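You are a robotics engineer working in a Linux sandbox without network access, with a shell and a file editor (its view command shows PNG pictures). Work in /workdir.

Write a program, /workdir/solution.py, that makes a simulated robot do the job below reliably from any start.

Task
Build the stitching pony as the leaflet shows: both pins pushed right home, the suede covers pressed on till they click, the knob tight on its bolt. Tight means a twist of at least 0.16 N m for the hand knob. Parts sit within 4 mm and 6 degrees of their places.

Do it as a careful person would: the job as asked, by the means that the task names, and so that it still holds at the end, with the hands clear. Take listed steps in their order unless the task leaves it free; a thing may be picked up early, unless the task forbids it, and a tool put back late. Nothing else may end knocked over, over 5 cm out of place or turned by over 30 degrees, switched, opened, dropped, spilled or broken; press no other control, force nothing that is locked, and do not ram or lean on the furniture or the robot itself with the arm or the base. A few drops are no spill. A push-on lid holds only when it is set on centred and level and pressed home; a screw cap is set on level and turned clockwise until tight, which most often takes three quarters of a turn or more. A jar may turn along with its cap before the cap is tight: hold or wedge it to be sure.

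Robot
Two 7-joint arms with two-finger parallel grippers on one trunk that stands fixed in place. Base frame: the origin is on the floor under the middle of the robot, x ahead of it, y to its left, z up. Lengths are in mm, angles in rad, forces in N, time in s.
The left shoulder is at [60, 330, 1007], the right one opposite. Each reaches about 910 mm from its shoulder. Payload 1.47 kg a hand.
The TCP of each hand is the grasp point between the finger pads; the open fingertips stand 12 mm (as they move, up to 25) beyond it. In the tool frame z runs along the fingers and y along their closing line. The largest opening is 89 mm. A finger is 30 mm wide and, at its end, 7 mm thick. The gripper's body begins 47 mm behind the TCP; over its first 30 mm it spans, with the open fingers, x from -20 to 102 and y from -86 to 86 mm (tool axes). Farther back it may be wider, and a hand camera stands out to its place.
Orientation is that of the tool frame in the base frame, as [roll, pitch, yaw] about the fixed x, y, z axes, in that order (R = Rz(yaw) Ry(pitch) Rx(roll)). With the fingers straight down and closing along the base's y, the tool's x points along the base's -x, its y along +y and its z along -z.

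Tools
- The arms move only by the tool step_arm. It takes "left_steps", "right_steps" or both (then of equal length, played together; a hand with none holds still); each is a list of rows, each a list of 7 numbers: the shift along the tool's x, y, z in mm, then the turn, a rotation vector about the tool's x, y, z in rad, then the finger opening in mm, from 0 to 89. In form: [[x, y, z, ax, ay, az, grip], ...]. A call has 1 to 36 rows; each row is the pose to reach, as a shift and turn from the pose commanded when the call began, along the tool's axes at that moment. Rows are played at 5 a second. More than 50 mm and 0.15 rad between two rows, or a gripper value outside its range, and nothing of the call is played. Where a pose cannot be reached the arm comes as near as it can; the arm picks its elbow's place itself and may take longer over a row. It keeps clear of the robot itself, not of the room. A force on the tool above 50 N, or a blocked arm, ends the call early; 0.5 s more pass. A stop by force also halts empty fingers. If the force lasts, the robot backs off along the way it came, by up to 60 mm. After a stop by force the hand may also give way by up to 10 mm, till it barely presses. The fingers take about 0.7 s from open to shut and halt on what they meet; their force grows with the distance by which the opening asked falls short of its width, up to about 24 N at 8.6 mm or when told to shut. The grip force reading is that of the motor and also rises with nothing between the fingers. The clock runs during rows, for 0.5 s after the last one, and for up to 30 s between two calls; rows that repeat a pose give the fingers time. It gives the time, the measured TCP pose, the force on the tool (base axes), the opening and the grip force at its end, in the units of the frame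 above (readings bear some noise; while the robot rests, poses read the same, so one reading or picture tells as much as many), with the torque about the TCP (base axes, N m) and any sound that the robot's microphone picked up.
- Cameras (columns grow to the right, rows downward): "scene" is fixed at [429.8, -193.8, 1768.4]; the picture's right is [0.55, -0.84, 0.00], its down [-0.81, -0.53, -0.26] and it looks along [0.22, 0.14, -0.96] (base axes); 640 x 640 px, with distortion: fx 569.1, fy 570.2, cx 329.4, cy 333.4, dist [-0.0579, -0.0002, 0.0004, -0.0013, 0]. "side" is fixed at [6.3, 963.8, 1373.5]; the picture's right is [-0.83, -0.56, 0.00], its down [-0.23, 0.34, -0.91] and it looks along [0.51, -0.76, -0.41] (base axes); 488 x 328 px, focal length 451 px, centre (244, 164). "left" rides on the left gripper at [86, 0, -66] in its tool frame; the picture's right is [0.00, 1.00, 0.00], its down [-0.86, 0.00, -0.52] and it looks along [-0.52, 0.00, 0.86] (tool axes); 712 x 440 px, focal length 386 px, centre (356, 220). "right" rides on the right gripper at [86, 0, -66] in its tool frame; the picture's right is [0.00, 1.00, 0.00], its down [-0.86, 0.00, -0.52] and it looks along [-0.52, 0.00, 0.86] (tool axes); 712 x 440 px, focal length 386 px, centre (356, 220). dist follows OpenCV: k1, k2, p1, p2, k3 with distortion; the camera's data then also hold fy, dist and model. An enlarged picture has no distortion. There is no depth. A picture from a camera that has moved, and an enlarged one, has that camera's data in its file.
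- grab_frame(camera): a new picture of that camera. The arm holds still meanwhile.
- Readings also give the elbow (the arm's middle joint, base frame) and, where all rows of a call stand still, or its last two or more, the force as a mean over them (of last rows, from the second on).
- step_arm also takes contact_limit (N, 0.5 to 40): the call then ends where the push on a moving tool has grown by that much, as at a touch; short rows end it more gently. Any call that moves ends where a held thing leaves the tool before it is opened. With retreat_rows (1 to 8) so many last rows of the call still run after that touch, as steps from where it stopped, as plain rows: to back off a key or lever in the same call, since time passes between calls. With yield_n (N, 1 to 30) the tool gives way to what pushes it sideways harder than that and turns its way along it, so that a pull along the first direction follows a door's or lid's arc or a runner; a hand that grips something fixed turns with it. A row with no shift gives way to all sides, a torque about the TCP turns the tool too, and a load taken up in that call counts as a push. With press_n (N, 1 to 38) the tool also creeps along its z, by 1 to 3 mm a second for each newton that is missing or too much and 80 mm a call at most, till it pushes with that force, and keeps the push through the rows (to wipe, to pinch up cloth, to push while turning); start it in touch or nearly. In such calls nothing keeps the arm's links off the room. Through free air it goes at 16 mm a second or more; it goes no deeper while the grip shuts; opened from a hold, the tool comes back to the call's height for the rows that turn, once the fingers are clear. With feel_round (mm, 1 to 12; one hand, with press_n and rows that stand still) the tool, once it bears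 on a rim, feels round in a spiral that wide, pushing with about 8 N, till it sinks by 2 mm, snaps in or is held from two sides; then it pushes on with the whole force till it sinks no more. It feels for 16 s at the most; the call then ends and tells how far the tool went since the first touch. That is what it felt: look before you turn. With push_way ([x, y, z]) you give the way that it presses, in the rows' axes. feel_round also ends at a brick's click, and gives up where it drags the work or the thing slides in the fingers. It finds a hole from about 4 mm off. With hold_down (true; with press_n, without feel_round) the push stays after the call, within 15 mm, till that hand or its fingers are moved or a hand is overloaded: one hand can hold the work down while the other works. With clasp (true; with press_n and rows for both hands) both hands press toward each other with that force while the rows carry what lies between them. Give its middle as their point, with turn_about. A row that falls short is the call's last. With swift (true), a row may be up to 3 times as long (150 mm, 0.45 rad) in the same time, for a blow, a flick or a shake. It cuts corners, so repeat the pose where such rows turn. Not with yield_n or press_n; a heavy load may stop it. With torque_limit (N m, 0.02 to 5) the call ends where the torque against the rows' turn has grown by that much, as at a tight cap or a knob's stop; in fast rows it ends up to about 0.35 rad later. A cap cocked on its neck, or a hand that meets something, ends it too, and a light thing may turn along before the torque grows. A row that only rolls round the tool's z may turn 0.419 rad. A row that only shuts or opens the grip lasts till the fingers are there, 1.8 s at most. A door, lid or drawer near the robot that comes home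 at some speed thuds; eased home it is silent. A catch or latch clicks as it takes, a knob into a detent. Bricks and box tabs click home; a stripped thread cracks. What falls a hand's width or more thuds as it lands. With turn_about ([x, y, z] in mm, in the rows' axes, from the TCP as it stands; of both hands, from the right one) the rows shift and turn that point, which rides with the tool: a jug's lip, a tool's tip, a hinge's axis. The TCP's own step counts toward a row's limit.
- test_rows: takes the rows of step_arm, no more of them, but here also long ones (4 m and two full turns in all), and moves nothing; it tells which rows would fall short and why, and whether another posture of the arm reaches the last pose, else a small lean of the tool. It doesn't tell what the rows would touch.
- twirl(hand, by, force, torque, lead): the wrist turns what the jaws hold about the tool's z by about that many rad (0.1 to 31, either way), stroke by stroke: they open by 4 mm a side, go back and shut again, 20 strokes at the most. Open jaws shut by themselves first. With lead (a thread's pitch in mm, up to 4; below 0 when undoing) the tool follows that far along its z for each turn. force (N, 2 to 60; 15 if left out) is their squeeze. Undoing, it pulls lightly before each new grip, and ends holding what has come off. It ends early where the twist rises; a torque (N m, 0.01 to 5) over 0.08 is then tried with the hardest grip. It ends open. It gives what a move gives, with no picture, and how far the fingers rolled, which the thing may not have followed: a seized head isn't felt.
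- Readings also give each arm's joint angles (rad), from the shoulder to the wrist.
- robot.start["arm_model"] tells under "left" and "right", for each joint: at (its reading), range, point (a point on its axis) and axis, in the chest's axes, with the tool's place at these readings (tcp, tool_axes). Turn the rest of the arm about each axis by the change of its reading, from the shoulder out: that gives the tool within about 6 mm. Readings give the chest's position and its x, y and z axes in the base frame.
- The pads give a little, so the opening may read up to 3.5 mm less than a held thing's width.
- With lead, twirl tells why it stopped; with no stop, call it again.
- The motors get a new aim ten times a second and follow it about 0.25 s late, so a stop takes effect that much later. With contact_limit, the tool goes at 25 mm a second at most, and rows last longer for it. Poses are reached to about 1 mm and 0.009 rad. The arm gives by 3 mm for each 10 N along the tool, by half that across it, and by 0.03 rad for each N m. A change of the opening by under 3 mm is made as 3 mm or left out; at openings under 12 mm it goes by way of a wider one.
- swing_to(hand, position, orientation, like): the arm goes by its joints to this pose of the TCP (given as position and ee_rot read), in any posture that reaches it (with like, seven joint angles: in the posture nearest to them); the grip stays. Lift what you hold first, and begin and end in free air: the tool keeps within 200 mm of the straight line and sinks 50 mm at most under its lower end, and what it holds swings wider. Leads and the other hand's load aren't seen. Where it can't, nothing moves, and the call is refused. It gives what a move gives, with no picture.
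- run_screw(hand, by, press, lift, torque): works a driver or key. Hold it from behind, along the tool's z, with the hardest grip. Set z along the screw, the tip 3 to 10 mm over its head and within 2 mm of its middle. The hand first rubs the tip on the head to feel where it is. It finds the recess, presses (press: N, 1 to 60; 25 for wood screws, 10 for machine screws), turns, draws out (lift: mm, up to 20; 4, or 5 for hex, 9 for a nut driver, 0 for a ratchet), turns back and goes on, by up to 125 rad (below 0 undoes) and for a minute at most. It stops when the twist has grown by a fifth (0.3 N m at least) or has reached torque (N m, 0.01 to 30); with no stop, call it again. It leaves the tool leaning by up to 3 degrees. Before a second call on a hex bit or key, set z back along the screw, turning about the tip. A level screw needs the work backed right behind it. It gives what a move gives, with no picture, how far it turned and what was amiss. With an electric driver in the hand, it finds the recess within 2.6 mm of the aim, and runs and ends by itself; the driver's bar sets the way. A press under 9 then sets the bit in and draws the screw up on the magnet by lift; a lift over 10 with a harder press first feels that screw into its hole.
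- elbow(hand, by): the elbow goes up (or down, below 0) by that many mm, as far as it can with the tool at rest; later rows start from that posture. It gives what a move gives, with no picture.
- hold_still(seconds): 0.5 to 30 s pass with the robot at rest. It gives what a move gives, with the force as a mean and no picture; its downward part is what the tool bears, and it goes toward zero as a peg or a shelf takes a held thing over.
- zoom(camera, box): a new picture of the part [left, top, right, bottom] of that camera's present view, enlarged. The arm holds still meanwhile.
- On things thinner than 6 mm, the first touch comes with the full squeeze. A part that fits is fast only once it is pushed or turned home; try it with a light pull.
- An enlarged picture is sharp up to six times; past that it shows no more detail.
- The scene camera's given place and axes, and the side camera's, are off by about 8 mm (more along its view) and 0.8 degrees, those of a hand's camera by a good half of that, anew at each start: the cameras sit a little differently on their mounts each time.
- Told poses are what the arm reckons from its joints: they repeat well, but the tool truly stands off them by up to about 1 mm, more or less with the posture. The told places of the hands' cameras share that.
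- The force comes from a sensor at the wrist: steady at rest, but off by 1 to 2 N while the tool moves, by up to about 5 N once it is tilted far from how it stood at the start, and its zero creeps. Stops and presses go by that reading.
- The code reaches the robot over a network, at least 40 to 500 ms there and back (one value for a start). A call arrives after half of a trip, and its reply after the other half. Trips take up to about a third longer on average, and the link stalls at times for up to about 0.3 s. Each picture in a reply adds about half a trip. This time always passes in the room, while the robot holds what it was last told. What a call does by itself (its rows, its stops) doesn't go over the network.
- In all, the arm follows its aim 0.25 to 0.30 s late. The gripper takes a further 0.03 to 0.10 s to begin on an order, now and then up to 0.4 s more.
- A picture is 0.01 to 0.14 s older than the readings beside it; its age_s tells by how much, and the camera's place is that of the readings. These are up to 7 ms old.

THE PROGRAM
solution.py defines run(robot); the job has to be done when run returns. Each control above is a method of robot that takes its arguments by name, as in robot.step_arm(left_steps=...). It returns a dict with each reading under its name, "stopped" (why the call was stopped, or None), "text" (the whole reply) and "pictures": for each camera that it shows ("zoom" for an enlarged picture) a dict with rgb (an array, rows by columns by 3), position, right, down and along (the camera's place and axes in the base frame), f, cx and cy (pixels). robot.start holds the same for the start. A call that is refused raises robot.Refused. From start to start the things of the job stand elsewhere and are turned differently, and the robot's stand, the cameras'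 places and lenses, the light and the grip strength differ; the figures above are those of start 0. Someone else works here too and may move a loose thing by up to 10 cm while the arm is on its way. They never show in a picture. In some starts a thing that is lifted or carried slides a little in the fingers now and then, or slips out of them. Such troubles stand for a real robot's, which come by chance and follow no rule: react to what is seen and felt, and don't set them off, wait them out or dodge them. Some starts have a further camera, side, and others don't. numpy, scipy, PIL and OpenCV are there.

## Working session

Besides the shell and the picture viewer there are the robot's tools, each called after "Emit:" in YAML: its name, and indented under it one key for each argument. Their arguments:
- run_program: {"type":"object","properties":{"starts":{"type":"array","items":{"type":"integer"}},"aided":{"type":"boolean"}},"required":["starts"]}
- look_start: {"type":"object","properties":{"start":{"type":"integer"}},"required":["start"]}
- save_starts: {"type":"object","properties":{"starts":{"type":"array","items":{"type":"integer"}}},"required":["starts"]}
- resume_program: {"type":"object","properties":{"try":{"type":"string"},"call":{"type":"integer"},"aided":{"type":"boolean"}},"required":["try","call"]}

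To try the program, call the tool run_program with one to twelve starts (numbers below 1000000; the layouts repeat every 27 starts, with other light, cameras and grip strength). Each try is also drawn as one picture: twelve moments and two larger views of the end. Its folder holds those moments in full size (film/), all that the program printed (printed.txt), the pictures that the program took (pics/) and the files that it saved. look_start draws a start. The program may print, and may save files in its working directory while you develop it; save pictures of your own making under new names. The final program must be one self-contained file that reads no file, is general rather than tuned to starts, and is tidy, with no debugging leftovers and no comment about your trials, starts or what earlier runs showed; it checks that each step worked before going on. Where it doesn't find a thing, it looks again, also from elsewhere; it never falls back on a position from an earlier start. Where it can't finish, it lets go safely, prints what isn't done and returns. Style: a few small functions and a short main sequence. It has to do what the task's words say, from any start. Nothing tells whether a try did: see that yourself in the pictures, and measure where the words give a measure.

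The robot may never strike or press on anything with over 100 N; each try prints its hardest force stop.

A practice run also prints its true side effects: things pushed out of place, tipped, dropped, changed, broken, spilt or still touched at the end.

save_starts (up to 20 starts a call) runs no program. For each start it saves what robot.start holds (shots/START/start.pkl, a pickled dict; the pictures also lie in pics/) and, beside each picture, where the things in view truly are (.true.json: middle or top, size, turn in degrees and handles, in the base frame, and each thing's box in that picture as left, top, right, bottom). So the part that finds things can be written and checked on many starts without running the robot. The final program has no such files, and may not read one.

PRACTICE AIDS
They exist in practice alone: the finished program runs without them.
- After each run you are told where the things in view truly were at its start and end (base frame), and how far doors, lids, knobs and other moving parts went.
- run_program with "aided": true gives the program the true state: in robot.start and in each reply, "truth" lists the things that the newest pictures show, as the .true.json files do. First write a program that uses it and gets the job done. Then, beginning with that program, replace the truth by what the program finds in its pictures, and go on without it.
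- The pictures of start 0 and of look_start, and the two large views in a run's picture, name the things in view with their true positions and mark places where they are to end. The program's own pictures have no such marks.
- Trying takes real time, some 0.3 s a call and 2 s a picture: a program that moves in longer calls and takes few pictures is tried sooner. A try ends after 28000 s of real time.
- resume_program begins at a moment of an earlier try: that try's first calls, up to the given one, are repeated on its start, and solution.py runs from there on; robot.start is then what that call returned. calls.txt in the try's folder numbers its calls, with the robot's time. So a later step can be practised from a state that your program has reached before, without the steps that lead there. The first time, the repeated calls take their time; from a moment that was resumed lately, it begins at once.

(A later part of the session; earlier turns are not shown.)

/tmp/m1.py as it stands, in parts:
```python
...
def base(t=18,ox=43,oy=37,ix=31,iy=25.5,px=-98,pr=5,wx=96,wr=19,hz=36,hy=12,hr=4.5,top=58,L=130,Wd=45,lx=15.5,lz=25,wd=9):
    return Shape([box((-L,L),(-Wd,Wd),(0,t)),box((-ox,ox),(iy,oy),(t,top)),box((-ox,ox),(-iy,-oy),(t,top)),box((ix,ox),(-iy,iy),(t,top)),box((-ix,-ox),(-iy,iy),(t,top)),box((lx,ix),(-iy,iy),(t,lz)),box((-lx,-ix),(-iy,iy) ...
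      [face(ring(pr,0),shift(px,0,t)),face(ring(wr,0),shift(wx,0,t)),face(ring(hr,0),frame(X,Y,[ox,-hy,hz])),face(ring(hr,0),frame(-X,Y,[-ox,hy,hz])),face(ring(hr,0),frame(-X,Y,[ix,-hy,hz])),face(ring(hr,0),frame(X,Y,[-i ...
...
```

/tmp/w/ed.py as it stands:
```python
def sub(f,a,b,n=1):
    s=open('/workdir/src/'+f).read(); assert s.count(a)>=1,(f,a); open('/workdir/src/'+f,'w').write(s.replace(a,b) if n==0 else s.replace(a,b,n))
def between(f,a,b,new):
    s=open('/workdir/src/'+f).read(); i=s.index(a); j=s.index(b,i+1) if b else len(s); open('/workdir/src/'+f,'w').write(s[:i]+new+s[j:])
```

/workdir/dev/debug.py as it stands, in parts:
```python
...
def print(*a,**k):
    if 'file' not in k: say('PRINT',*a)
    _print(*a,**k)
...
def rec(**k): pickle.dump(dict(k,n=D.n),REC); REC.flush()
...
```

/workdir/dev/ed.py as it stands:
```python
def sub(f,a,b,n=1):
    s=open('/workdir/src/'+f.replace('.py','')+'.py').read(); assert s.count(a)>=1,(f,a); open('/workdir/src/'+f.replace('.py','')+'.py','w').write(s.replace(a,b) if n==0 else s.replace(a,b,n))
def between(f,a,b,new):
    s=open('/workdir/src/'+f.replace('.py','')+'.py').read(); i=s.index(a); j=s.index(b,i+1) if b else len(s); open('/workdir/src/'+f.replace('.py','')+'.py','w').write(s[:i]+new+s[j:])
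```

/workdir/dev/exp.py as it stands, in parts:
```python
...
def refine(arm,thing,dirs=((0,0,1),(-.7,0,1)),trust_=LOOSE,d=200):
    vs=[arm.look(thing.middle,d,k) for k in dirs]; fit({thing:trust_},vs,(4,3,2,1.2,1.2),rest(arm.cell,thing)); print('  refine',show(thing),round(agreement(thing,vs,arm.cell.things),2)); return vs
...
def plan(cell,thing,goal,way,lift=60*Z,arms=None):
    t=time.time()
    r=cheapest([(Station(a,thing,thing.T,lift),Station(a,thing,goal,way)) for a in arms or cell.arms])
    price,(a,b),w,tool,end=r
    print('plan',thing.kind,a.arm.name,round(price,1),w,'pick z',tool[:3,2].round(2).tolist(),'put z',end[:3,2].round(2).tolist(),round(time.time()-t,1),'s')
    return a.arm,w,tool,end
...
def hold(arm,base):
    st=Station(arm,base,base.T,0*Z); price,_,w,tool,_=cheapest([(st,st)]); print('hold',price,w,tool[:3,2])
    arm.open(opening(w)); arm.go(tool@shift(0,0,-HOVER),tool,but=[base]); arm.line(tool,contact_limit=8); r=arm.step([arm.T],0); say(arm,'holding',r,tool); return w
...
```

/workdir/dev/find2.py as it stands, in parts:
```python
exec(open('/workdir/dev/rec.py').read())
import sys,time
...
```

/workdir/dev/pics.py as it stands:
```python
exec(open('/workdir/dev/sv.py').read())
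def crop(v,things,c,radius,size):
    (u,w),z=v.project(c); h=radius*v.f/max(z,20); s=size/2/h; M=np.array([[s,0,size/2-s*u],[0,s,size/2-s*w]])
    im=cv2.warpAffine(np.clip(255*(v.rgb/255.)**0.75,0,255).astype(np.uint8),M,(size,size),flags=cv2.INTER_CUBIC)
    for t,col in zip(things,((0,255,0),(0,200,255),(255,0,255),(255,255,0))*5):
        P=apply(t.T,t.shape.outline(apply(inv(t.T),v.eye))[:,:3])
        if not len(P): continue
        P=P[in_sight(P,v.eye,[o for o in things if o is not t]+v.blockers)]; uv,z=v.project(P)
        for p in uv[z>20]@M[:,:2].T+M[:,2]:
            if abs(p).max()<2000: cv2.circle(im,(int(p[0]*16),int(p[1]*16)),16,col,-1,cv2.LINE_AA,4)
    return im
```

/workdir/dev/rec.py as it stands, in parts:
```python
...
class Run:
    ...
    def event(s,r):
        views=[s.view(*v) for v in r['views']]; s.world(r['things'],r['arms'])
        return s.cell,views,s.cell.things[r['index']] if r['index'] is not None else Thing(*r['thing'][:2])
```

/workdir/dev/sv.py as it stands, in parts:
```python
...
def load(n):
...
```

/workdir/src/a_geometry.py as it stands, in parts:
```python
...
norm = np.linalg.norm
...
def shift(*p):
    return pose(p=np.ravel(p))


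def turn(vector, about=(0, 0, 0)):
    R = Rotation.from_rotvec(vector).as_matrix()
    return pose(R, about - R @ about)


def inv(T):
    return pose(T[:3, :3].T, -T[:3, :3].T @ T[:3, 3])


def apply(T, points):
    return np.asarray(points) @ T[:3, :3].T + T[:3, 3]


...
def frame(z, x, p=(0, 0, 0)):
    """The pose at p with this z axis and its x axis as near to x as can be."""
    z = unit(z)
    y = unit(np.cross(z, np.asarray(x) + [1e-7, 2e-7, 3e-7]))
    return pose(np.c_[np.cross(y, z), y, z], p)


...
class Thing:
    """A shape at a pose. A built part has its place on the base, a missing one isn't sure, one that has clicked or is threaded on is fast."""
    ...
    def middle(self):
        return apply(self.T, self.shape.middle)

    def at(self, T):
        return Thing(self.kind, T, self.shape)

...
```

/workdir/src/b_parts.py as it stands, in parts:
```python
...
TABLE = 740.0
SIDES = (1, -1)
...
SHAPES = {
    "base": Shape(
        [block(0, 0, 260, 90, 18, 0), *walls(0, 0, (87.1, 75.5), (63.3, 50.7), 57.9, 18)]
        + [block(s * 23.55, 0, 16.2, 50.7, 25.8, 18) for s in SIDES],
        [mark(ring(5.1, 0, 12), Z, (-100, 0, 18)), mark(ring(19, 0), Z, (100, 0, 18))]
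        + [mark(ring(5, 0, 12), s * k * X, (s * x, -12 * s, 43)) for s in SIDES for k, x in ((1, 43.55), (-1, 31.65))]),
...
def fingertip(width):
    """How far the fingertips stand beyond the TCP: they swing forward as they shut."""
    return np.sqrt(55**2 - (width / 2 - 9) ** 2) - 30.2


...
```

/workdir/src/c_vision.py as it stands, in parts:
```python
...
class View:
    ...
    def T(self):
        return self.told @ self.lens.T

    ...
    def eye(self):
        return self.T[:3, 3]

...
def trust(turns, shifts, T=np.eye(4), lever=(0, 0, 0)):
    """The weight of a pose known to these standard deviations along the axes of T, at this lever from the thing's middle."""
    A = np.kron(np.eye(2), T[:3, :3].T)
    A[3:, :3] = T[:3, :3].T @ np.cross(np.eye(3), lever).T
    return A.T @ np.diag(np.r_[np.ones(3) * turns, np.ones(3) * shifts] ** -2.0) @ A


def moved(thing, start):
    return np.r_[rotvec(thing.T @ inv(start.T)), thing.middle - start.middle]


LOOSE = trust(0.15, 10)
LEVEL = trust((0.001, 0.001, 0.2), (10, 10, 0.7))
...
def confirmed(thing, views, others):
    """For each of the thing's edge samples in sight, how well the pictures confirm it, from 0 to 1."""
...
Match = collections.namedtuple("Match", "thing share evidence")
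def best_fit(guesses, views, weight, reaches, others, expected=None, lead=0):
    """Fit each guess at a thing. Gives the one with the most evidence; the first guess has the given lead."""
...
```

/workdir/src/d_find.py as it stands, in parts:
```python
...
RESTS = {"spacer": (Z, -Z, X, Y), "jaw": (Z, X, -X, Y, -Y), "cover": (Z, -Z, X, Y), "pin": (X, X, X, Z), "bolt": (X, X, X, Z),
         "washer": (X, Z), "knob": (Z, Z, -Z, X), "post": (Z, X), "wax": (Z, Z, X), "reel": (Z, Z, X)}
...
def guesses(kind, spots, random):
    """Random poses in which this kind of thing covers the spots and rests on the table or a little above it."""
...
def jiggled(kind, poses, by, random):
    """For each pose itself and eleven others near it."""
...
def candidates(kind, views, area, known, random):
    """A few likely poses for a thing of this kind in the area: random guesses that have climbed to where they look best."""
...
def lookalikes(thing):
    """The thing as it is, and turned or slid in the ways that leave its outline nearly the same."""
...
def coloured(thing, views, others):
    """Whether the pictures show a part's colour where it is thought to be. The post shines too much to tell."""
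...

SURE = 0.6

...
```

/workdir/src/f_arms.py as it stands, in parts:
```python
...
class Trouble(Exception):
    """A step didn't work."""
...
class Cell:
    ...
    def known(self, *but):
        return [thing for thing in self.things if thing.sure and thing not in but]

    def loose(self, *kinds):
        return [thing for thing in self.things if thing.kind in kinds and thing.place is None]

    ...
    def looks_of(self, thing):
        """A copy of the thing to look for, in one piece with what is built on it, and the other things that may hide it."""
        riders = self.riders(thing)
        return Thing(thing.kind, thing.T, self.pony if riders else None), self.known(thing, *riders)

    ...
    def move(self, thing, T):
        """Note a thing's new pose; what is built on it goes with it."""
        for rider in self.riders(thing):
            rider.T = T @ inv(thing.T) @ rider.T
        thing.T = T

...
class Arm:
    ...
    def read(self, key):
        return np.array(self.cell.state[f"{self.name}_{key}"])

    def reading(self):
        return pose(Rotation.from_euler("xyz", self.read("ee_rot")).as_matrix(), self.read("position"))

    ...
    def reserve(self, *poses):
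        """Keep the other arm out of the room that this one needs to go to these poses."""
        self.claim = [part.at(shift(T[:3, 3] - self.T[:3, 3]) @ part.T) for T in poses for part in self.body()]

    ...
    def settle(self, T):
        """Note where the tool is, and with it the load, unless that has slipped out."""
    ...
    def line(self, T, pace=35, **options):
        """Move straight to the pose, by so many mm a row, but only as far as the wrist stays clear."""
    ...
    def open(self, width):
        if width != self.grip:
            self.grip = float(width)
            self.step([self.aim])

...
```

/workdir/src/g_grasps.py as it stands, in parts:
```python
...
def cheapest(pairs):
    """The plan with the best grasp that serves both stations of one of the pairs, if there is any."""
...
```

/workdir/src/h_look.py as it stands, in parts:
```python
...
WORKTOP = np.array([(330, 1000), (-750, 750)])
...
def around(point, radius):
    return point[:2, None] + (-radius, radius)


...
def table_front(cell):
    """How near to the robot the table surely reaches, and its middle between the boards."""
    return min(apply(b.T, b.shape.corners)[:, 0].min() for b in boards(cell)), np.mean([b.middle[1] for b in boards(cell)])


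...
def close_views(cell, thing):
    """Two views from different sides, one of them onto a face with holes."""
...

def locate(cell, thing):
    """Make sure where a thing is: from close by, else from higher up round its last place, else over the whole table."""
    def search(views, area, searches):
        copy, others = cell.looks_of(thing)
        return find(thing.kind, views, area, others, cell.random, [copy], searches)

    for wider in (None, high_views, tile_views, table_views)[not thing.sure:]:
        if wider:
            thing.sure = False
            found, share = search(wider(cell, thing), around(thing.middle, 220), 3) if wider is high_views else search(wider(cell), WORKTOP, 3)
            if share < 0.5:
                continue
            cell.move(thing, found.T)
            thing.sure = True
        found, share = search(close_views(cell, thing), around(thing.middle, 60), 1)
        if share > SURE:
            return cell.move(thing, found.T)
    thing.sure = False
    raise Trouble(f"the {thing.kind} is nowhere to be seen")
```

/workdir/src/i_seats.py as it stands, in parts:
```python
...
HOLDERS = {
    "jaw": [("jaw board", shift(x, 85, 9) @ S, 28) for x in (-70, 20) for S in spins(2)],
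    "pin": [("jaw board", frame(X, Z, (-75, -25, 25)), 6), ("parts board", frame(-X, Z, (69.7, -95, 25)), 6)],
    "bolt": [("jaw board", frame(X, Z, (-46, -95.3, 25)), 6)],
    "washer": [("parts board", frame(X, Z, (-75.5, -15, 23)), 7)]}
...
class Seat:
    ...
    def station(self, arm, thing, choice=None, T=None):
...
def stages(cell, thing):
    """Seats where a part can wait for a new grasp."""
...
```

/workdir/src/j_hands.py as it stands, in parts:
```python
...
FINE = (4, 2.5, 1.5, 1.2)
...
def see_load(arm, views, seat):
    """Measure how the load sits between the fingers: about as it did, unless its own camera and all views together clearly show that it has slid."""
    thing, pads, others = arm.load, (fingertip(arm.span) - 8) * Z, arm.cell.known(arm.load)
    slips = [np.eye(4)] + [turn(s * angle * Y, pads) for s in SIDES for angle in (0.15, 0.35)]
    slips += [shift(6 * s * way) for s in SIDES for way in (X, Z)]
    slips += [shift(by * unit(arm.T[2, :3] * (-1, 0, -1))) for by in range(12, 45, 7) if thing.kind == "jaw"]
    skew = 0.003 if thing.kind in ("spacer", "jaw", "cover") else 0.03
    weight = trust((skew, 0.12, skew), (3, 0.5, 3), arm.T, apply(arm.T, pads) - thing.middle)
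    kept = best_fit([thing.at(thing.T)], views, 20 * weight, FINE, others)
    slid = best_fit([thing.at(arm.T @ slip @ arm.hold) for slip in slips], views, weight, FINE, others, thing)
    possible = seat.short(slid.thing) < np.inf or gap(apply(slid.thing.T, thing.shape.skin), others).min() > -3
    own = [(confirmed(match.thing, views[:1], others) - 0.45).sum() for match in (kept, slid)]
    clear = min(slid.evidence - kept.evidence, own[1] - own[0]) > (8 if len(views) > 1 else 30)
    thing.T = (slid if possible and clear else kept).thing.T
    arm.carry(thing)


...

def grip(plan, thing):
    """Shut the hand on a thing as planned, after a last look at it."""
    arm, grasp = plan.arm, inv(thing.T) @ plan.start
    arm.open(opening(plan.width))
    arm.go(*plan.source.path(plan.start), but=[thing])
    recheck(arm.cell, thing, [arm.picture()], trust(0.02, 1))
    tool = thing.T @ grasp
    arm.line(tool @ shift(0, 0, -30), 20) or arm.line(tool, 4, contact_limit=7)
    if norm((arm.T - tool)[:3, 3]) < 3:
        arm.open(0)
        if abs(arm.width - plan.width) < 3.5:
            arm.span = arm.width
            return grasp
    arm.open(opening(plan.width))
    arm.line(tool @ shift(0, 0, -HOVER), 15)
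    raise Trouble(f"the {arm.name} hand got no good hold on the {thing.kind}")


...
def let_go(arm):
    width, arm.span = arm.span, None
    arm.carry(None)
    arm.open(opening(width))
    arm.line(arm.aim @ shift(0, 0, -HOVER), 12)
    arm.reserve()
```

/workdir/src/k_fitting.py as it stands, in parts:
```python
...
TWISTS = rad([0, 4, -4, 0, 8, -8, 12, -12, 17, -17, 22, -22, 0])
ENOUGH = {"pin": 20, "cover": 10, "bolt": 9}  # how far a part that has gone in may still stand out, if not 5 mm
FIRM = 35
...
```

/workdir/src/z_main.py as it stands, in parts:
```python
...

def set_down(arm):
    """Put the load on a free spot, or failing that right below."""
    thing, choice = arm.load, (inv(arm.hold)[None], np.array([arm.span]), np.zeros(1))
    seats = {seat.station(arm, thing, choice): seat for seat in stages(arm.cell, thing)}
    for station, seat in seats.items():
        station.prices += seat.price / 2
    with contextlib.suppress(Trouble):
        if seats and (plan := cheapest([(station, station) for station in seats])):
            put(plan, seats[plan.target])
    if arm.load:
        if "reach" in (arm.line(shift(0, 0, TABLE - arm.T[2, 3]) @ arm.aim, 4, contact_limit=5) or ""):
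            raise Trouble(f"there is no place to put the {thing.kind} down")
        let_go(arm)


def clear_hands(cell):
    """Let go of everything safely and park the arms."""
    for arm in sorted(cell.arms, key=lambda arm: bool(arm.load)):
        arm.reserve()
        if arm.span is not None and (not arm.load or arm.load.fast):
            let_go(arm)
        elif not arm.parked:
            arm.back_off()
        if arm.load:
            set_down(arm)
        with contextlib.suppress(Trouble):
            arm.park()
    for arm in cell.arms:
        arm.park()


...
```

```bash
cd /workdir; cat > /tmp/e.py <<'E'
exec(open('dev/ed.py').read())
between('d_find','SURE = 0.6',None,'''def refine(guesses, views, known, random):
    """The best match on or near one of the guesses at a thing."""
    kind = guesses[0].kind
    weight, reaches = LOOSE if kind in RESTS else LEVEL, np.array([1, 0.6, 0.35, 0.2]) * SHAPES[kind].radius ** 0.5
    thing = best_fit([thing for thing in guesses if coloured(thing, views, known)] or guesses, views, weight, reaches[:3], known).thing
    thing, share, _ = match = best_fit(lookalikes(thing), views, weight, reaches[kind != "board":], known)
    if kind in RESTS and 0.4 < share and (share < 0.8 or len(views) < 3):
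        poses = np.array([each.T for each in (lookalikes(thing) if len(views) < 3 else [thing])])
        match = best_fit(list(map(thing.at, jiggled(kind, poses, 4, random))), views, weight, reaches[1:], known)
    return match if coloured(match.thing, views, known) else Match(match.thing, 0, -np.inf)


SURE, CERTAIN = 0.6, 0.88


def find(kind, views, area, known, random, hints=(), searches=2):
    """The likeliest thing of this kind, from the hints or else in the area, and the share of its edges that is confirmed."""
    shape, best = hints[0].shape if hints else None, refine(hints, views, known, random) if hints else None
    for search in range(searches):
        if best and best.share > (CERTAIN if kind in RESTS and search == 0 else SURE):
            break
        match = refine([Thing(kind, T, shape) for T in candidates(kind, views, area, known, random)], views, known, random)
        best = match if not best or match.evidence > best.evidence + 2 else best
    return best.thing, best.share
''')
between('h_look','def locate(',None,'''def held_near(cell, thing):
    """The thing as the boards' holders close to it would hold it."""
    held = [thing.at(board.T @ place) for kind, place, _ in HOLDERS.get(thing.kind, ()) for board in cell.loose(kind)]
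    return [each for each in held if norm(each.middle - thing.middle) < 25]


def locate(cell, thing):
    """Make sure where a thing is: from close by, else from higher up round its last place, else over the whole table."""
    def search(views, area, searches):
        copy, others = cell.looks_of(thing)
        return find(thing.kind, views, area, others, cell.random, [copy, *held_near(cell, copy)], searches)

    for wider in (None, high_views, tile_views, table_views)[not thing.sure:]:
        if wider:
            thing.sure = False
            found, share = search(wider(cell, thing), around(thing.middle, 220), 3) if wider is high_views else search(wider(cell), WORKTOP, 3)
            if share < 0.5:
                continue
            cell.move(thing, found.T)
            thing.sure = True
        found, share = search(close_views(cell, thing), around(thing.middle, 60), 1)
        if share > SURE:
            cradled = thing.kind == "bolt" and any(norm(held.middle - found.middle) < 5 for held in held_near(cell, found))
            return cell.move(thing, frame(found.T[:3, 2], Z, found.T[:3, 3]) if cradled else found.T)
    thing.sure = False
    raise Trouble(f"the {thing.kind} is nowhere to be seen")
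''')
sub('j_hands','''    skew = 0.003 if thing.kind in ("spacer", "jaw", "cover") else 0.03
''','''    slips += [turn(s * 0.09 * np.cross(Y, arm.hold[:3, 2]), pads) for s in SIDES if thing.kind in ("pin", "bolt")]
    skew = 0.003 if thing.kind in ("spacer", "jaw", "cover") else 0.03
''')
sub('j_hands','''    grip(plan, thing)
    arm.reserve(arm.T)
    if thing.kind == "bolt":
        home = arm.cell.base.T @ thing.place
        arm.line(shift((0.5 - (inv(home) @ thing.T)[2, 3]) * home[:3, 2]) @ arm.aim, 2)
''','''    before = thing.T
    grip(plan, thing)
    arm.reserve(arm.T)
    if thing.kind == "bolt":
        home = arm.cell.base.T @ thing.place
        arm.line(shift((0.5 - (inv(home) @ thing.T)[2, 3]) * home[:3, 2]) @ arm.aim, 2)
    else:
        arm.cell.move(thing, before)
''')
sub('k_fitting','"bolt": 9}','"bolt": 6}')
between('z_main','def set_down(','def clear_hands','''def stage_load(arm, lift):
    """Put the load on a free spot that this hold can serve, letting go so high above it."""
    thing, choice, seats = arm.load, (inv(arm.hold)[None], np.array([arm.span]), np.zeros(1)), {}
    for seat in stages(arm.cell, thing):
        seat.place = shift(0, 0, lift) @ seat.place
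        seats[station := seat.station(arm, thing, choice)] = seat
        station.prices += seat.price / 2
    if seats and (plan := cheapest([(station, station) for station in seats])):
        put(plan, seats[plan.target])


def set_down(arm):
    """Put the load on a free spot, or failing that right below."""
    for lift in (0, 6, 14):
        with contextlib.suppress(Trouble):
            if arm.load:
                stage_load(arm, lift)
    if arm.load:
        if "reach" in (arm.line(shift(0, 0, TABLE - arm.T[2, 3]) @ arm.aim, 4, contact_limit=5) or ""):
            raise Trouble(f"there is no place to put the {arm.load.kind} down")
        let_go(arm)


''')
E
python3 /tmp/e.py; python3 dev/build.py dev/debug.py; cat dev/build.py; head -12 dev/sv.py
cat > /tmp/sd.py <<'E'
exec(open('/workdir/dev/rec.py').read())
import sys,time
np.set_printoptions(precision=2,suppress=True,linewidth=200)
def put(plan,seat): print('  PUT',plan.price,seat.T[:3,3],seat.T[2,:3],'tool z',plan.end[:3,2],seat.carrier)
for run,n in (("041_start200",354),("041_start57",507)):
    R=Run(run)
    r=[r for r in R.recs if r['what']=='load' and r['n']==n][-1]
    cell,views,thing=R.event(r); arm=getattr(cell,r['arm']); cell.front=table_front(cell)[0]
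    m=[r for r in R.recs if r['what']=='move' and r['n']<=n+8+2*(n==507)][-1]; cell.state.update(m['state'])
    for a in cell.arms: a.T=a.aim=a.reading()
    arm.settle(arm.T)
    for lift in (0,6,14): t=time.time(); stage_load(arm,lift); print(run,lift,time.time()-t)
E
export OMP_NUM_THREADS=1 OPENBLAS_NUM_THREADS=1; python3 /tmp/sd.py
```

```text
import glob,sys
def source(extra=(),main=True):
    fs=sorted(glob.glob('/workdir/src/*.py'))
    if not main: fs=[f for f in fs if 'z_main' not in f]
    return ''.join(open(f).read() for f in fs)+''.join('\n\n'+open(f).read() for f in extra)
if __name__=='__main__':
    open('/workdir/solution.py','w').write(source(sys.argv[1:]))
exec(open('/workdir/dev/lab.py').read()); exec(open('/workdir/dev/truth.py').read())
import glob,types
SURVEYS={int(f.split('start')[1].split('/')[0]):f for f in sorted(glob.glob('/workdir/runs/*/survey.pkl'))}
def load(n):
    d=pickle.load(open(SURVEYS[n],'rb')); cell=Cell(types.SimpleNamespace(start=dict(d['start'],pictures=start(n)['pictures']))); views=[]
    for x in d['data']:
        if x['tag']=='full': continue
        cell.state.update(x['state']); cell.left.T,cell.right.T=cell.left.reading(),cell.right.reading()
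        if x['cam']=='scene': v=View(x['pic'],cell.scene.lens,cell.left.body()+cell.right.body())
        else:
            arm=getattr(cell,x['cam']); v=View(x['pic'],arm.lens,arm.body()[2:]+arm.other.body())
        v.cam,v.tag,v.rgb=x['cam'],x['tag'],x['pic']['rgb']; views.append(v)Traceback (most recent call last):
  File "/tmp/sd.py", line 12, in <module>
    for lift in (0,6,14): t=time.time(); stage_load(arm,lift); print(run,lift,time.time()-t)
                                         ^^^^^^^^^^
NameError: name 'stage_load' is not defined. Did you mean: 'see_load'?
```

```bash
cd /workdir; cat dev/lab.py | head; export OMP_NUM_THREADS=1 OPENBLAS_NUM_THREADS=1; sed -i "1a exec(open('/workdir/src/z_main.py').read())" /tmp/sd.py; python3 /tmp/sd.py
```

```text
import sys,pickle,time,json; sys.path.insert(0,'/workdir/dev')
import build
exec(compile(build.source(main=False),'solution','exec'))
np.set_printoptions(precision=2,suppress=True,linewidth=170)
def start(n): return pickle.load(open(f'/workdir/shots/{n}/start.pkl','rb'))
  PUT 15.982566397087801 [576.34 160.53 756.25] [1. 0. 0.] tool z [ 0.51 -0.14 -0.85] None
041_start200 0 0.417863130569458
  PUT 3.044299728708867 [ 663.72 -108.09  753.25] [1. 0. 0.] tool z [ 0.14 -0.51 -0.85] None
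041_start200 6 0.1670246124267578
  PUT 2.6730503062635287 [ 663.72 -108.09  761.25] [1. 0. 0.] tool z [ 0.14 -0.51 -0.85] None
041_start200 14 0.14354252815246582
041_start57 0 0.09334158897399902
  PUT 2.5849880638070024 [587.95 264.9  769.73] [1. 0. 0.] tool z [ 0.24 -0.43 -0.87] <__main__.Thing object at 0x7fd5b639cd50>
041_start57 6 0.06624364852905273
  PUT 2.0581989608427165 [587.95 264.9  777.73] [1. 0. 0.] tool z [ 0.24 -0.43 -0.87] <__main__.Thing object at 0x7fd5b639cd50>
041_start57 14 0.058882951736450195
```

```bash
cd /workdir; export OMP_NUM_THREADS=1 OPENBLAS_NUM_THREADS=1; cat > dev/find3.py <<'E'
exec(open('/workdir/dev/rec.py').read())
import sys,time
np.set_printoptions(precision=1,suppress=True,linewidth=200)
def tru(truth,t):
    c=[np.array(x['centre']) for x in truth if NAMES.get(x['name'])==t.kind]
    if not c: return np.full(3,np.nan)
    m=t.middle; return m-min(c,key=lambda p:norm(p-m))
for run in sys.argv[1:]:
    R=Run(run); n=0; cpu=0
    for r in R.recs:
        if r['what']!='find' or r['thing'][0] not in RESTS or len(r['views'])>2: continue
        cell,views,t=R.event(r); mine=min(cell.loose(t.kind),key=lambda x:norm(x.middle[:2]-r['area'].mean(1))); copy,others=cell.looks_of(mine); rng=np.random.default_rng(0)
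        def ev(x): m=confirmed(x,views,others); return f"{m.mean():.2f} e{(m-.45).sum():.0f} err {norm(tru(r['truth'],x)):.1f}"
        t0=time.time(); a,s=find(t.kind,views,r['area'],others,rng,[copy,*held_near(cell,copy)],1); cpu+=time.time()-t0; n+=1
        rot=np.degrees(np.arccos(abs(a.T[:3,2]@t.T[:3,2]).clip(0,1)))
        if abs(s-r['share'])>0.03 or norm(a.middle-t.middle)>1 or rot>2.5 or a.T[:3,2]@t.T[:3,2]<0 and t.kind not in('washer','post','reel'):
            print(f"{run[:3]} {run[9:]} {r['n']} {t.kind}: was {ev(t)} | now {ev(a)} rot {rot:.0f} flip {a.T[:3,2]@t.T[:3,2]<0}",flush=True)
    print(run,n,'finds',f'{cpu/n:.1f} s each',flush=True)
E
(python3 dev/find3.py 041_start{29,57,86,116,144} > /tmp/a.txt 2>&1 &  python3 dev/find3.py 041_start{172,200,228,256,34} > /tmp/b.txt 2>&1; wait); cat /tmp/a.txt /tmp/b.txt
```

```text
041 29 452 washer: was 0.85 e58 err 1.4 | now 0.85 e55 err 1.1 rot 4 flip False
041 29 507 knob: was 0.78 e99 err 3.4 | now 0.77 e98 err 3.6 rot 4 flip False
041_start29 13 finds 1.7 s each
041 57 325 cover: was 0.82 e143 err 2.1 | now 0.85 e157 err 1.2 rot 6 flip False
041 57 398 bolt: was 0.65 e73 err 3.9 | now 0.83 e145 err 1.5 rot 5 flip False
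041 57 809 knob: was 0.82 e118 err 0.9 | now 0.82 e125 err 1.5 rot 5 flip False
041_start57 15 finds 1.4 s each
041 86 369 pin: was 0.70 e75 err 3.7 | now 0.76 e90 err 1.9 rot 0 flip False
041 86 463 cover: was 0.81 e136 err 1.9 | now 0.80 e149 err 1.2 rot 2 flip False
041_start86 15 finds 1.8 s each
041 116 413 bolt: was 0.85 e135 err 0.7 | now 0.84 e136 err 1.4 rot 0 flip False
041_start116 14 finds 1.6 s each
041 144 403 washer: was 0.85 e55 err 1.8 | now 0.89 e55 err 1.7 rot 4 flip False
041 144 451 knob: was 0.75 e93 err 1.2 | now 0.74 e95 err 2.4 rot 5 flip False
041_start144 13 finds 1.6 s each
041_start172 15 finds 1.4 s each
041 200 308 cover: was 0.74 e94 err 0.7 | now 0.72 e88 err 1.6 rot 12 flip False
041 200 375 cover: was 0.53 e20 err 219.9 | now 0.79 e97 err 0.9 rot 82 flip False
041 200 432 cover: was 0.83 e124 err 1.5 | now 0.85 e142 err 1.5 rot 4 flip False
041 200 625 knob: was 0.82 e111 err 1.2 | now 0.83 e111 err 1.5 rot 3 flip False
041_start200 15 finds 1.7 s each
041 228 353 cover: was 0.87 e169 err 1.2 | now 0.91 e178 err 1.0 rot 1 flip False
041_start228 14 finds 1.6 s each
041 256 406 cover: was 0.92 e135 err 1.5 | now 0.90 e146 err 1.6 rot 4 flip False
041_start256 17 finds 1.6 s each
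041 34 332 cover: was 0.84 e132 err 0.7 | now 0.85 e135 err 1.3 rot 0 flip False
041 34 410 cover: was 0.65 e59 err 177.6 | now 0.04 e-130 err 134.7 rot 57 flip False
041 34 451 cover: was 0.37 e-23 err 419.3 | now 0.19 e-93 err 388.3 rot 16 flip False
041 34 469 cover: was 0.42 e-10 err 582.2 | now 0.42 e-8 err 573.2 rot 9 flip True
041 34 486 cover: was 0.45 e-1 err 586.9 | now 0.44 e-4 err 587.0 rot 11 flip True
041 34 535 cover: was 0.46 e5 err 581.9 | now 0.43 e-5 err 586.8 rot 6 flip True
041 34 621 cover: was 0.45 e1 err 581.3 | now 0.47 e8 err 580.8 rot 5 flip False
041 34 657 cover: was 0.82 e114 err 2.2 | now 0.84 e118 err 3.1 rot 1 flip False
041 34 664 bolt: was 0.72 e76 err 2.9 | now 0.73 e74 err 1.1 rot 0 flip False
041 34 686 bolt: was 0.77 e79 err 2.4 | now 0.77 e79 err 2.3 rot 3 flip False
041 34 742 cover: was 0.09 e-95 err 274.0 | now 0.00 e-151 err 273.8 rot 30 flip False
041 34 767 cover: was 0.64 e56 err 3.4 | now 0.86 e114 err 1.4 rot 6 flip False
041 34 773 bolt: was 0.68 e59 err 3.7 | now 0.71 e74 err 5.3 rot 3 flip False
041 34 802 cover: was 0.44 e-3 err 379.7 | now 0.09 e-115 err 336.9 rot 12 flip False
041 34 818 cover: was 0.39 e-17 err 528.6 | now 0.40 e-12 err 529.4 rot 2 flip False
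041 34 878 cover: was 0.27 e-7 err 205.8 | now 0.03 e-116 err 253.4 rot 70 flip True
041 34 931 cover: was 0.44 e-2 err 404.5 | now 0.12 e-99 err 392.6 rot 76 flip True
041 34 944 cover: was 0.49 e13 err 616.5 | now 0.50 e17 err 616.0 rot 7 flip False
041 34 959 cover: was 0.62 e51 err 1.1 | now 0.75 e73 err 3.3 rot 88 flip True
041_start34 39 finds 1.4 s each
```

```bash
cd /workdir; sed -n 150,178p runs/041_start200/log.txt | cut -c1-200; ls runs/041_start200/d03[0-3]*; cat dev/zoomev.py
```

```text
[299 448s c73] INSTALL cover
[299 448s c73]  LOCATE cover
[308 462s c74]   find cover [744.3  91.7 752.9] up [0.96, -0.18, 0.2] 0.74 2 views true[ 0.3  0.7 -0.1]
[308 462s c75]  grip cover left price 5.9 w 54.5 z [0.23, -0.28, -0.93] -> [0.01, -0.87, -0.5] local [21.5  0.  13.5]
[312 468s c75]  recheck cover d[-0.6 -1.4  0.2] r[ 0. -0.  0.] share 0.84/135 1 views true[-0.3 -0.7  0. ]
[315 474s c75]   width 54.0 F [0.  0.3 0.1]
[316 476s c75]  PUT cover
[324 485s c76]   recheck base d[ 2.8 -0.2  1.3] r[-0.   0.1 -0.1] share 0.81/1525 3 views true[ 1.5 -0.6  1.2]
[324 485s c76]   recheck jaw d[-0.3  0.2  0.1] r[-0.1 -0.1  0.4] share 0.81/372 3 views true[1.7 0.3 1.4]
[324 485s c77]   load cover tool d [-0.3  0.  -0.8] r [ 0.  -0.9 -0. ] share 0.66/367 3 views true[ 0.1 -1.3  1.6]
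[326 490s c77]     > stopped in row 9 (left hand): CONTACT
[326 490s c77]   push 10 short 19.2 side [ 1.1 -1.   0. ] F [-0.4  0.4  1.4] w 55.6
[330 491s c77]   recheck base d[-0.8  0.2  0.1] r[ 0.   0.3 -0. ] share 0.81/1508 3 views true[ 0.6 -0.4  1.2]
[330 491s c77]   recheck jaw d[-0.8  0.1  0. ] r[-0.1 -0.4  0.4] share 0.83/332 3 views true[-0.1  0.3  1.3]
[330 491s c77]   load cover tool d [-0.2 -0.  -0.5] r [ 0.  -0.7 -0. ] share 0.64/310 3 views true[ 0.3 -0.9  1.6]
[332 495s c77]     > stopped in row 8 (left hand): CONTACT
[332 495s c77]   push 10 short 19.4 side [ 0.8 -0.8 -0. ] F [-0.2  0.5  1.3] w 55.6
[336 496s c78]   recheck base d[-0.4 -0.3  0.2] r[-0.   0.1  0. ] share 0.80/1515 3 views true[ 0.2 -0.7  1.4]
[336 496s c78]   recheck jaw d[-1.  0.  0.] r[-0.1 -0.6  0.3] share 0.83/333 3 views true[-0.4 -0.   1.5]
[336 496s c78]   load cover tool d [ 2.7 -0.1 -1.4] r [ 0. -0. -0.] share 0.69/284 3 views true[0.  1.3 0.6]
[338 501s c78]     > stopped in row 10 (left hand): CONTACT
[338 501s c78]   push 10 short 18.6 side [ 1.7 -0.1 -0. ] F [-0.5  0.1  1.7] w 55.6
[342 502s c79]   recheck base d[-0.1  0.1 -0.1] r[0.  0.1 0. ] share 0.80/1510 3 views true[ 0.1 -0.6  1.3]
[342 502s c79]   recheck jaw d[-1.2  0.   0. ] r[-0.2 -0.7  0.4] share 0.81/317 3 views true[-0.5  0.1  1.4]
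[342 502s c79]   load cover tool d [-0.2 -0.  -0.1] r [ 0.  0. -0.] share 0.63/282 3 views true[0.3 1.7 0.4]
[344 506s c79]     > stopped in row 9 (left hand): CONTACT
[344 506s c79]   push 10 short 18.7 side [ 0.7  0.3 -0. ] F [-0.1  0.1  1.3] w 55.6
[348 507s c79]   recheck base d[-0.1 -0.  -0.1] r[-0.  0. -0.] share 0.80/1527 3 views true[ 0.1 -0.6  1.3]
[348 507s c79]   recheck jaw d[-1.2 -0.1  0.1] r[-0.1 -0.7  0.3] share 0.83/327 3 views true[-0.6  0.   1.4]
runs/041_start200/d0308_find_cover.jpg
runs/041_start200/d0312_re_cover.jpg
runs/041_start200/d0324_load_cover.jpg
runs/041_start200/d0330_load_cover.jpg
runs/041_start200/d0336_load_cover.jpg
exec(open('/workdir/dev/rec.py').read())
import sys
# zoomev.py RUN radius x,y,z(local point) n1 n2 ... : crops of 'load'/'recheck' events (after refit)
R=Run(sys.argv[1]); rad_=float(sys.argv[2]); pt=np.array(eval(sys.argv[3]),float); rows=[]
for n in map(int,sys.argv[4:]):
    r=[r for r in R.recs if r['what'] in ('load','recheck','find') and r['n']==n][-1]
    cell,views,t=R.event(r)
    if r['what']=='load': arm=getattr(cell,r['arm']); see_load(arm,views,types.SimpleNamespace(short=lambda t:0))
    if r['what']=='recheck':
        try: recheck(cell,t,views,r['weight'],*r['poses'])
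        except Trouble as e: print(e)
    c=apply(t.T,pt); near=[t]+[x for x in cell.known(t) if x.kind not in ('wall','leaflet') and gap(c,[x],60,False)<40]
    ims=[]
    for v in views: ims+=[crop(v,[],c,rad_,330),crop(v,near,c,rad_,330)]
    rows.append(np.pad(np.hstack(ims),((0,0),(0,1980-330*len(ims)),(0,0))))
cv2.imwrite('/tmp/m.jpg',np.vstack(rows)[...,::-1])
```

```bash
cd /workdir; export OMP_NUM_THREADS=1 OPENBLAS_NUM_THREADS=1; python3 dev/zoomev.py 041_start200 45 0,0,12 308 312 324 336
```

```text
(no output)
```

View /tmp/m.jpg

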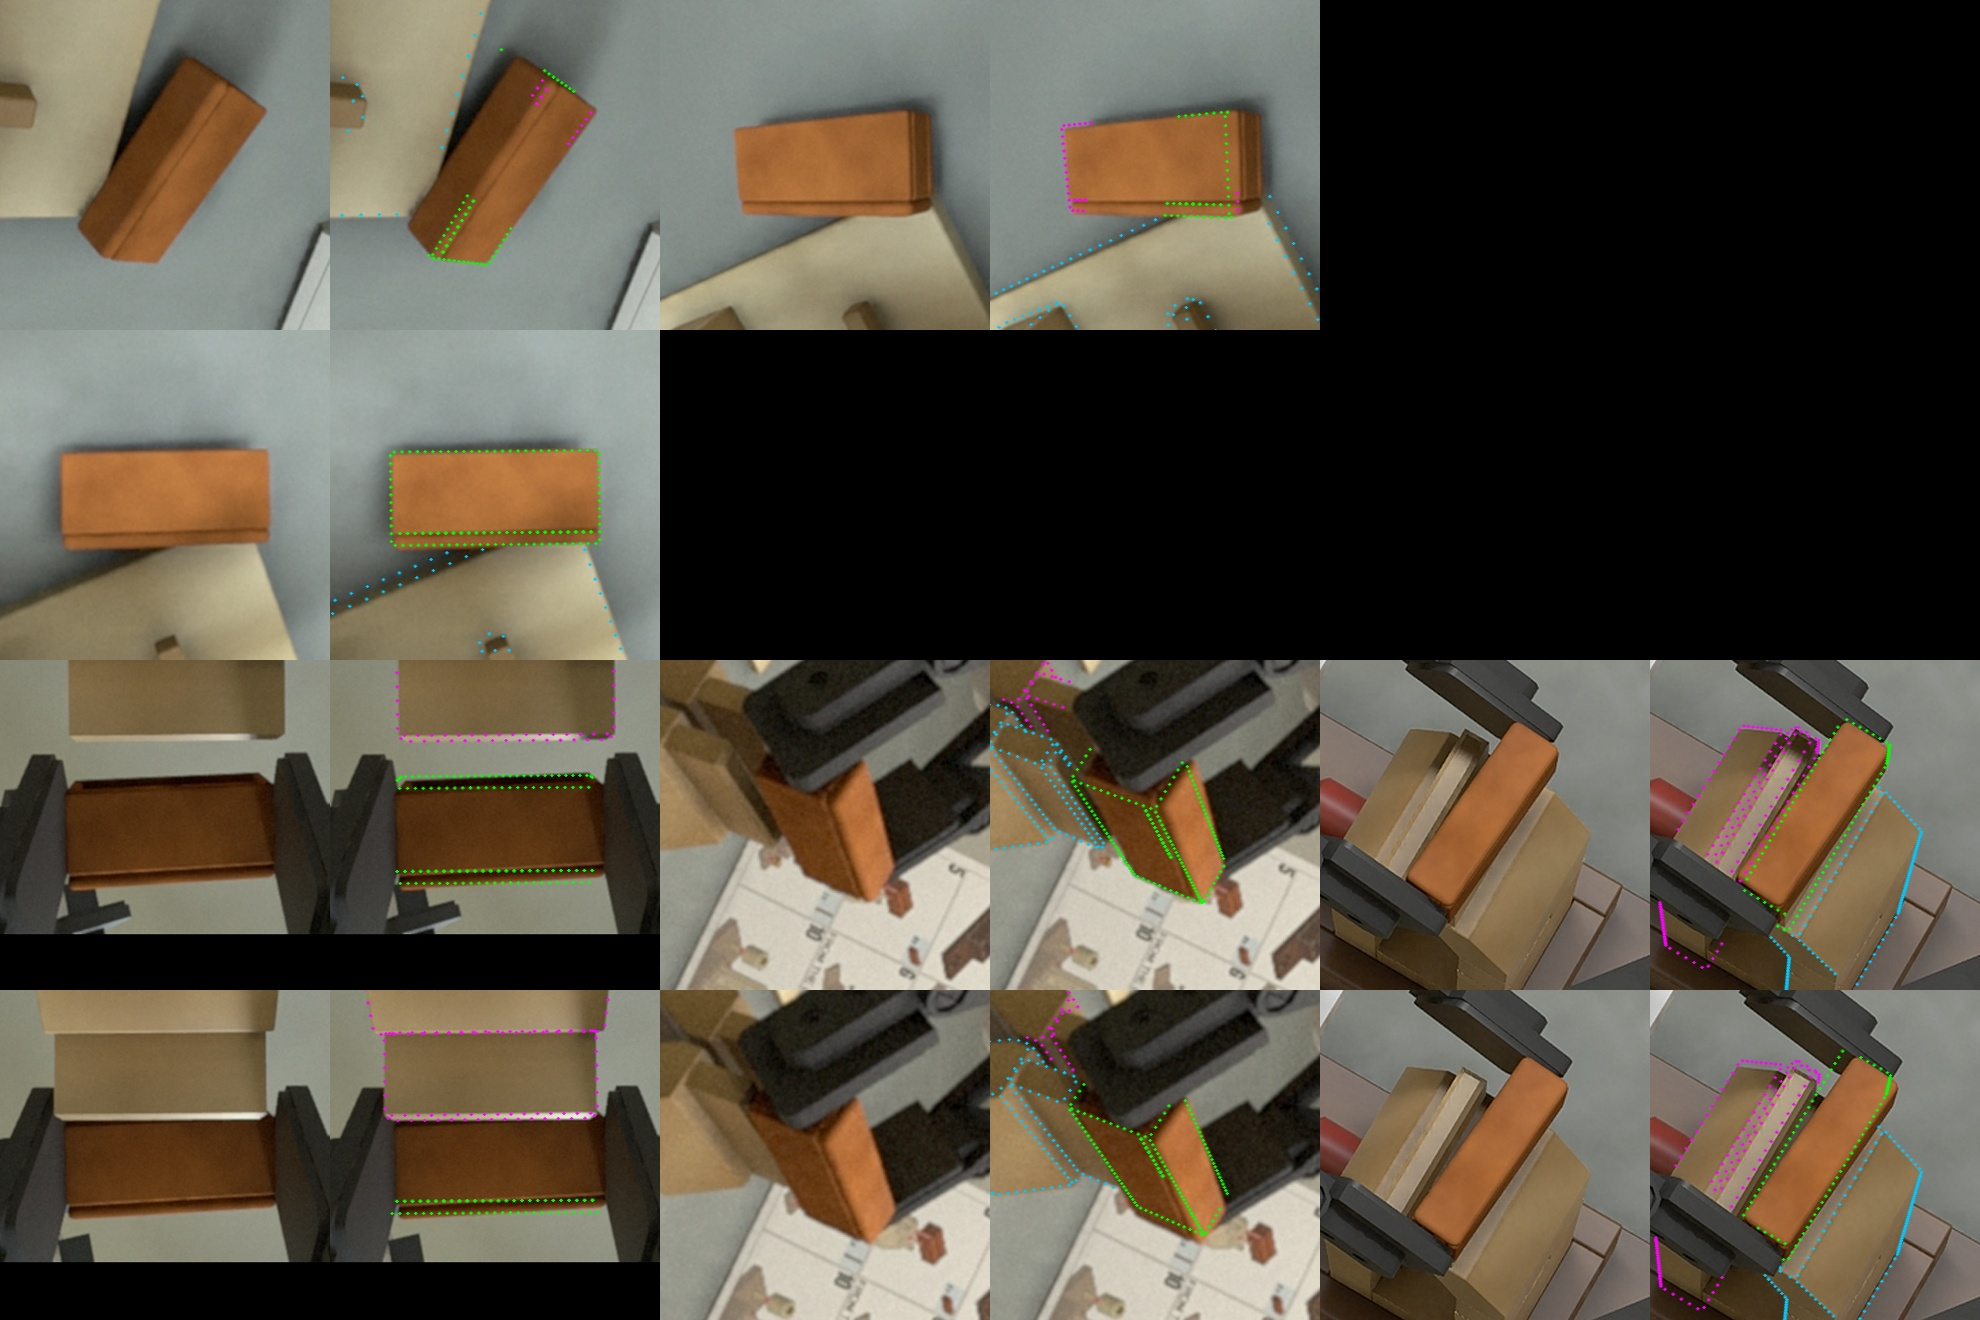

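```bash
cd /workdir; export OMP_NUM_THREADS=1 OPENBLAS_NUM_THREADS=1; cat > dev/load3.py <<'E'
exec(open('/workdir/dev/rec.py').read())
import sys
np.set_printoptions(precision=1,suppress=True,linewidth=200)
def tru(truth,t):
    c=[np.array(x['centre']) for x in truth if NAMES.get(x['name'])==t.kind]
    if not c: return np.full(3,np.nan)
    m=t.middle; return m-min(c,key=lambda p:norm(p-m))
for run in sys.argv[1:]:
    R=Run(run); last=-99; n=0
    for r in R.recs:
        if r['what']!='load' or r['thing'][0] not in ('cover','pin','bolt'): continue
        fresh=r['n']-last>9; last=r['n']; n+=1
        cell,views,thing=R.event(r); arm=getattr(cell,r['arm'])
        pads,others=(fingertip(arm.span)-8)*Z,cell.known(arm.load)
        slips=[np.eye(4)]+[turn(s*angle*Y,pads) for s in SIDES for angle in (0.15,0.35)]+[shift(6*s*way) for s in SIDES for way in (X,Z)]
        W=lambda skew: trust((skew,0.12,skew),(3,0.5,3),arm.T,apply(arm.T,pads)-thing.middle)
        skew=0.003 if thing.kind=='cover' else 0.03
        kept=best_fit([thing.at(thing.T)],views,20*W(skew),FINE,others)
        old=best_fit([thing.at(arm.T@s@arm.hold) for s in slips],views,W(skew),FINE,others,thing)
        slips+=[turn(s*0.08*way,pads) for s in SIDES for way in (X,Z)]
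        new=best_fit([thing.at(arm.T@s@arm.hold) for s in slips],views,W(0.03),FINE,others,thing)
        own=[(confirmed(m.thing,views[:1],others)-0.45).sum() for m in (kept,old,new)]
        g=[min(m.evidence-kept.evidence,o-own[0]) for m,o in zip((old,new),own[1:])]; lim=8 if len(views)>1 else 30
        if g[1]>lim-3 and g[1]>g[0]+2:
            mv=moved(new.thing,thing); Rt=arm.T[:3,:3]
            print(run,r['n'],thing.kind,'*' if fresh else ' ',len(views),f'kept {kept.share:.2f} {norm(tru(r["truth"],kept.thing)):.1f} old gain {g[0]:.0f} new {new.share:.2f} {norm(tru(r["truth"],new.thing)):.1f} gain {g[1]:.0f} move',mv[3:]@Rt,'rot',np.degrees(mv[:3])@Rt,flush=True)
    print(run,n,'events',flush=True)
E
(python3 dev/load3.py 041_start{29,57,86,116,144} 040_start{0,1,4,6,14} > /tmp/a.txt 2>&1 &  python3 dev/load3.py 041_start{172,200,228,256} 040_start{15,16,17,18,19} > /tmp/b.txt 2>&1; wait); cat /tmp/a.txt /tmp/b.txt
```

```text
041_start29 18 events
041_start57 344 cover * 3 kept 0.67 3.0 old gain 49 new 0.89 1.5 gain 55 move [1.3 0.  1.9] rot [-0.5  8.8  0.2]
041_start57 413 bolt * 3 kept 0.53 4.1 old gain 10 new 0.82 1.0 gain 16 move [-1.4  3.   0.8] rot [-5.3 -2.4 -1.3]
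041_start57 423 bolt * 3 kept 0.65 4.1 old gain -1 new 0.79 1.1 gain 5 move [0.9 3.1 0.8] rot [ 0.2  1.1 -4. ]
041_start57 437 bolt   3 kept 0.59 3.4 old gain 2 new 0.81 1.7 gain 12 move [ 2.   2.8 -0.2] rot [-5.1  1.7 -0.7]
041_start57 458 bolt   3 kept 0.66 3.5 old gain 2 new 0.80 1.6 gain 8 move [0.7 2.9 0.5] rot [ 0.3  0.8 -3.8]
041_start57 465 bolt   3 kept 0.65 3.5 old gain 3 new 0.80 0.8 gain 8 move [0.5 2.9 0.3] rot [ 0.3  0.6 -3.8]
041_start57 472 bolt   3 kept 0.64 4.2 old gain 3 new 0.79 2.5 gain 12 move [ 0.2  2.4 -0.4] rot [-4.9 -0.3 -0.6]
041_start57 479 bolt   3 kept 0.65 3.8 old gain -1 new 0.78 2.1 gain 9 move [1.1 2.9 0.2] rot [ 0.2  1.1 -3.8]
041_start57 486 bolt   3 kept 0.65 4.2 old gain 2 new 0.82 2.3 gain 8 move [0.8 2.9 0.5] rot [-5.2  1.3 -1. ]
041_start57 493 bolt   3 kept 0.64 4.0 old gain 3 new 0.81 1.8 gain 12 move [0.9 2.9 0.7] rot [ 0.2  1.4 -3.8]
041_start57 500 bolt   3 kept 0.62 3.9 old gain 6 new 0.79 1.7 gain 9 move [0.7 2.7 0.6] rot [-5.1  1.4 -0.9]
041_start57 50 events
041_start86 31 events
041_start116 400 cover   2 kept 0.88 1.8 old gain 1 new 0.77 0.2 gain 6 move [ 1.7 -0.  -1.1] rot [ 0.2 14.2 -0.3]
041_start116 16 events
041_start144 13 events
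040_start0 280 pin * 3 kept 0.74 0.9 old gain 24 new 0.84 0.6 gain 29 move [ 0.3 -1.4 -0.4] rot [ 4.8 -0.6 -0.7]
040_start0 396 cover   3 kept 0.82 1.7 old gain 7 new 0.87 1.1 gain 14 move [ 0.2 -0.1 -0.5] rot [ 1.  -3.4 -0.2]
040_start0 15 events
040_start1 368 cover * 3 kept 0.72 2.3 old gain 7 new 0.89 1.3 gain 12 move [-2.1  0.2 -0.2] rot [-2.4  0.2 -0.3]
040_start1 374 cover   3 kept 0.78 1.4 old gain 11 new 0.89 1.1 gain 24 move [0.8 0.2 0.3] rot [-1.9  4.8 -0. ]
040_start1 403 cover   3 kept 0.78 1.0 old gain 10 new 0.91 1.0 gain 17 move [-0.8  0.1  0.3] rot [-1.8  1.3  0. ]
040_start1 436 cover * 2 kept 0.59 1.5 old gain 3 new 0.78 1.6 gain 7 move [ 0.6  1.  -0.8] rot [-1.5  3.3 -3.4]
040_start1 34 events
040_start4 446 cover   3 kept 0.76 1.2 old gain -6 new 0.93 0.7 gain 13 move [-0.4  0.4  1. ] rot [-1.5 -0.8  0.7]
040_start4 480 bolt * 3 kept 0.48 6.0 old gain -2 new 0.67 4.0 gain 8 move [-1.2  2.5 -0.5] rot [ 0.6 -3.8 -3.4]
040_start4 506 bolt   3 kept 0.64 2.7 old gain 4 new 0.82 1.7 gain 20 move [ 0.2  1.3 -1.9] rot [-4.6 -4.2 -0. ]
040_start4 19 events
040_start6 17 events
040_start14 337 cover * 3 kept 0.74 0.7 old gain 17 new 0.81 1.4 gain 25 move [ 0.1  0.2 -1.2] rot [-1.7 -3.1 -1.1]
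040_start14 17 events
041_start172 15 events
041_start200 324 cover * 3 kept 0.66 2.1 old gain -3 new 0.84 1.3 gain 29 move [ 0.5 -0.2 -1.4] rot [ 2.9 -3.2 -0.6]
041_start200 330 cover   3 kept 0.64 1.9 old gain 6 new 0.87 1.0 gain 26 move [ 0.7 -0.4 -0.8] rot [ 3.2 -0.8  0. ]
041_start200 336 cover   3 kept 0.60 2.6 old gain 12 new 0.88 1.5 gain 30 move [ 1.2 -0.5 -0.5] rot [4.  0.  0.8]
041_start200 342 cover   3 kept 0.64 1.7 old gain 3 new 0.87 1.1 gain 22 move [-1.3 -0.4  0.7] rot [ 4.  -0.4  0.8]
041_start200 348 cover   3 kept 0.63 1.8 old gain 3 new 0.87 1.2 gain 23 move [-1.3 -0.3  0.9] rot [ 3.9 -0.1  0.6]
041_start200 354 cover   3 kept 0.61 1.9 old gain 4 new 0.87 1.4 gain 21 move [-1.  -0.3  0.8] rot [4.  0.2 0.8]
041_start200 415 cover   3 kept 0.67 1.8 old gain 11 new 0.81 1.4 gain 18 move [1.  0.3 0.1] rot [0.6 5.2 1.5]
041_start200 420 cover   3 kept 0.62 1.8 old gain 12 new 0.77 2.0 gain 18 move [0.7 0.4 0.7] rot [-0.9  1.2  0.9]
041_start200 447 cover * 3 kept 0.73 0.8 old gain 28 new 0.85 1.9 gain 37 move [-1.7 -0.  -0.8] rot [-0.5  3.7 -0. ]
041_start200 24 events
041_start228 342 cover * 1 kept 0.51 1.5 old gain 26 new 0.79 1.0 gain 32 move [-1.9 -0.9  1.1] rot [ 1.   0.9 -0. ]
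041_start228 345 cover   1 kept 0.55 1.3 old gain 22 new 0.81 1.9 gain 29 move [-2.1 -1.   1.4] rot [ 1.  -0.9  0.2]
041_start228 28 events
041_start256 13 events
040_start15 440 cover   3 kept 0.91 1.4 old gain 1 new 0.92 1.9 gain 7 move [ 0.5  0.1 -0.4] rot [ 0.3  1.7 -0.3]
040_start15 18 events
040_start16 330 cover * 3 kept 0.80 0.3 old gain -2 new 0.82 0.9 gain 10 move [-0.6 -0.   0.5] rot [-2.  -0.1 -0.9]
040_start16 13 events
040_start17 357 cover * 2 kept 0.87 2.6 old gain 8 new 0.92 2.0 gain 11 move [ 0.2  0.5 -1.3] rot [ 0.4 -3.  -0.1]
040_start17 15 events
040_start18 390 cover * 3 kept 0.75 1.5 old gain 6 new 0.79 1.9 gain 11 move [-0.4 -0.2 -0.1] rot [ 1.1 -2.6 -0. ]
040_start18 26 events
040_start19 21 events
```

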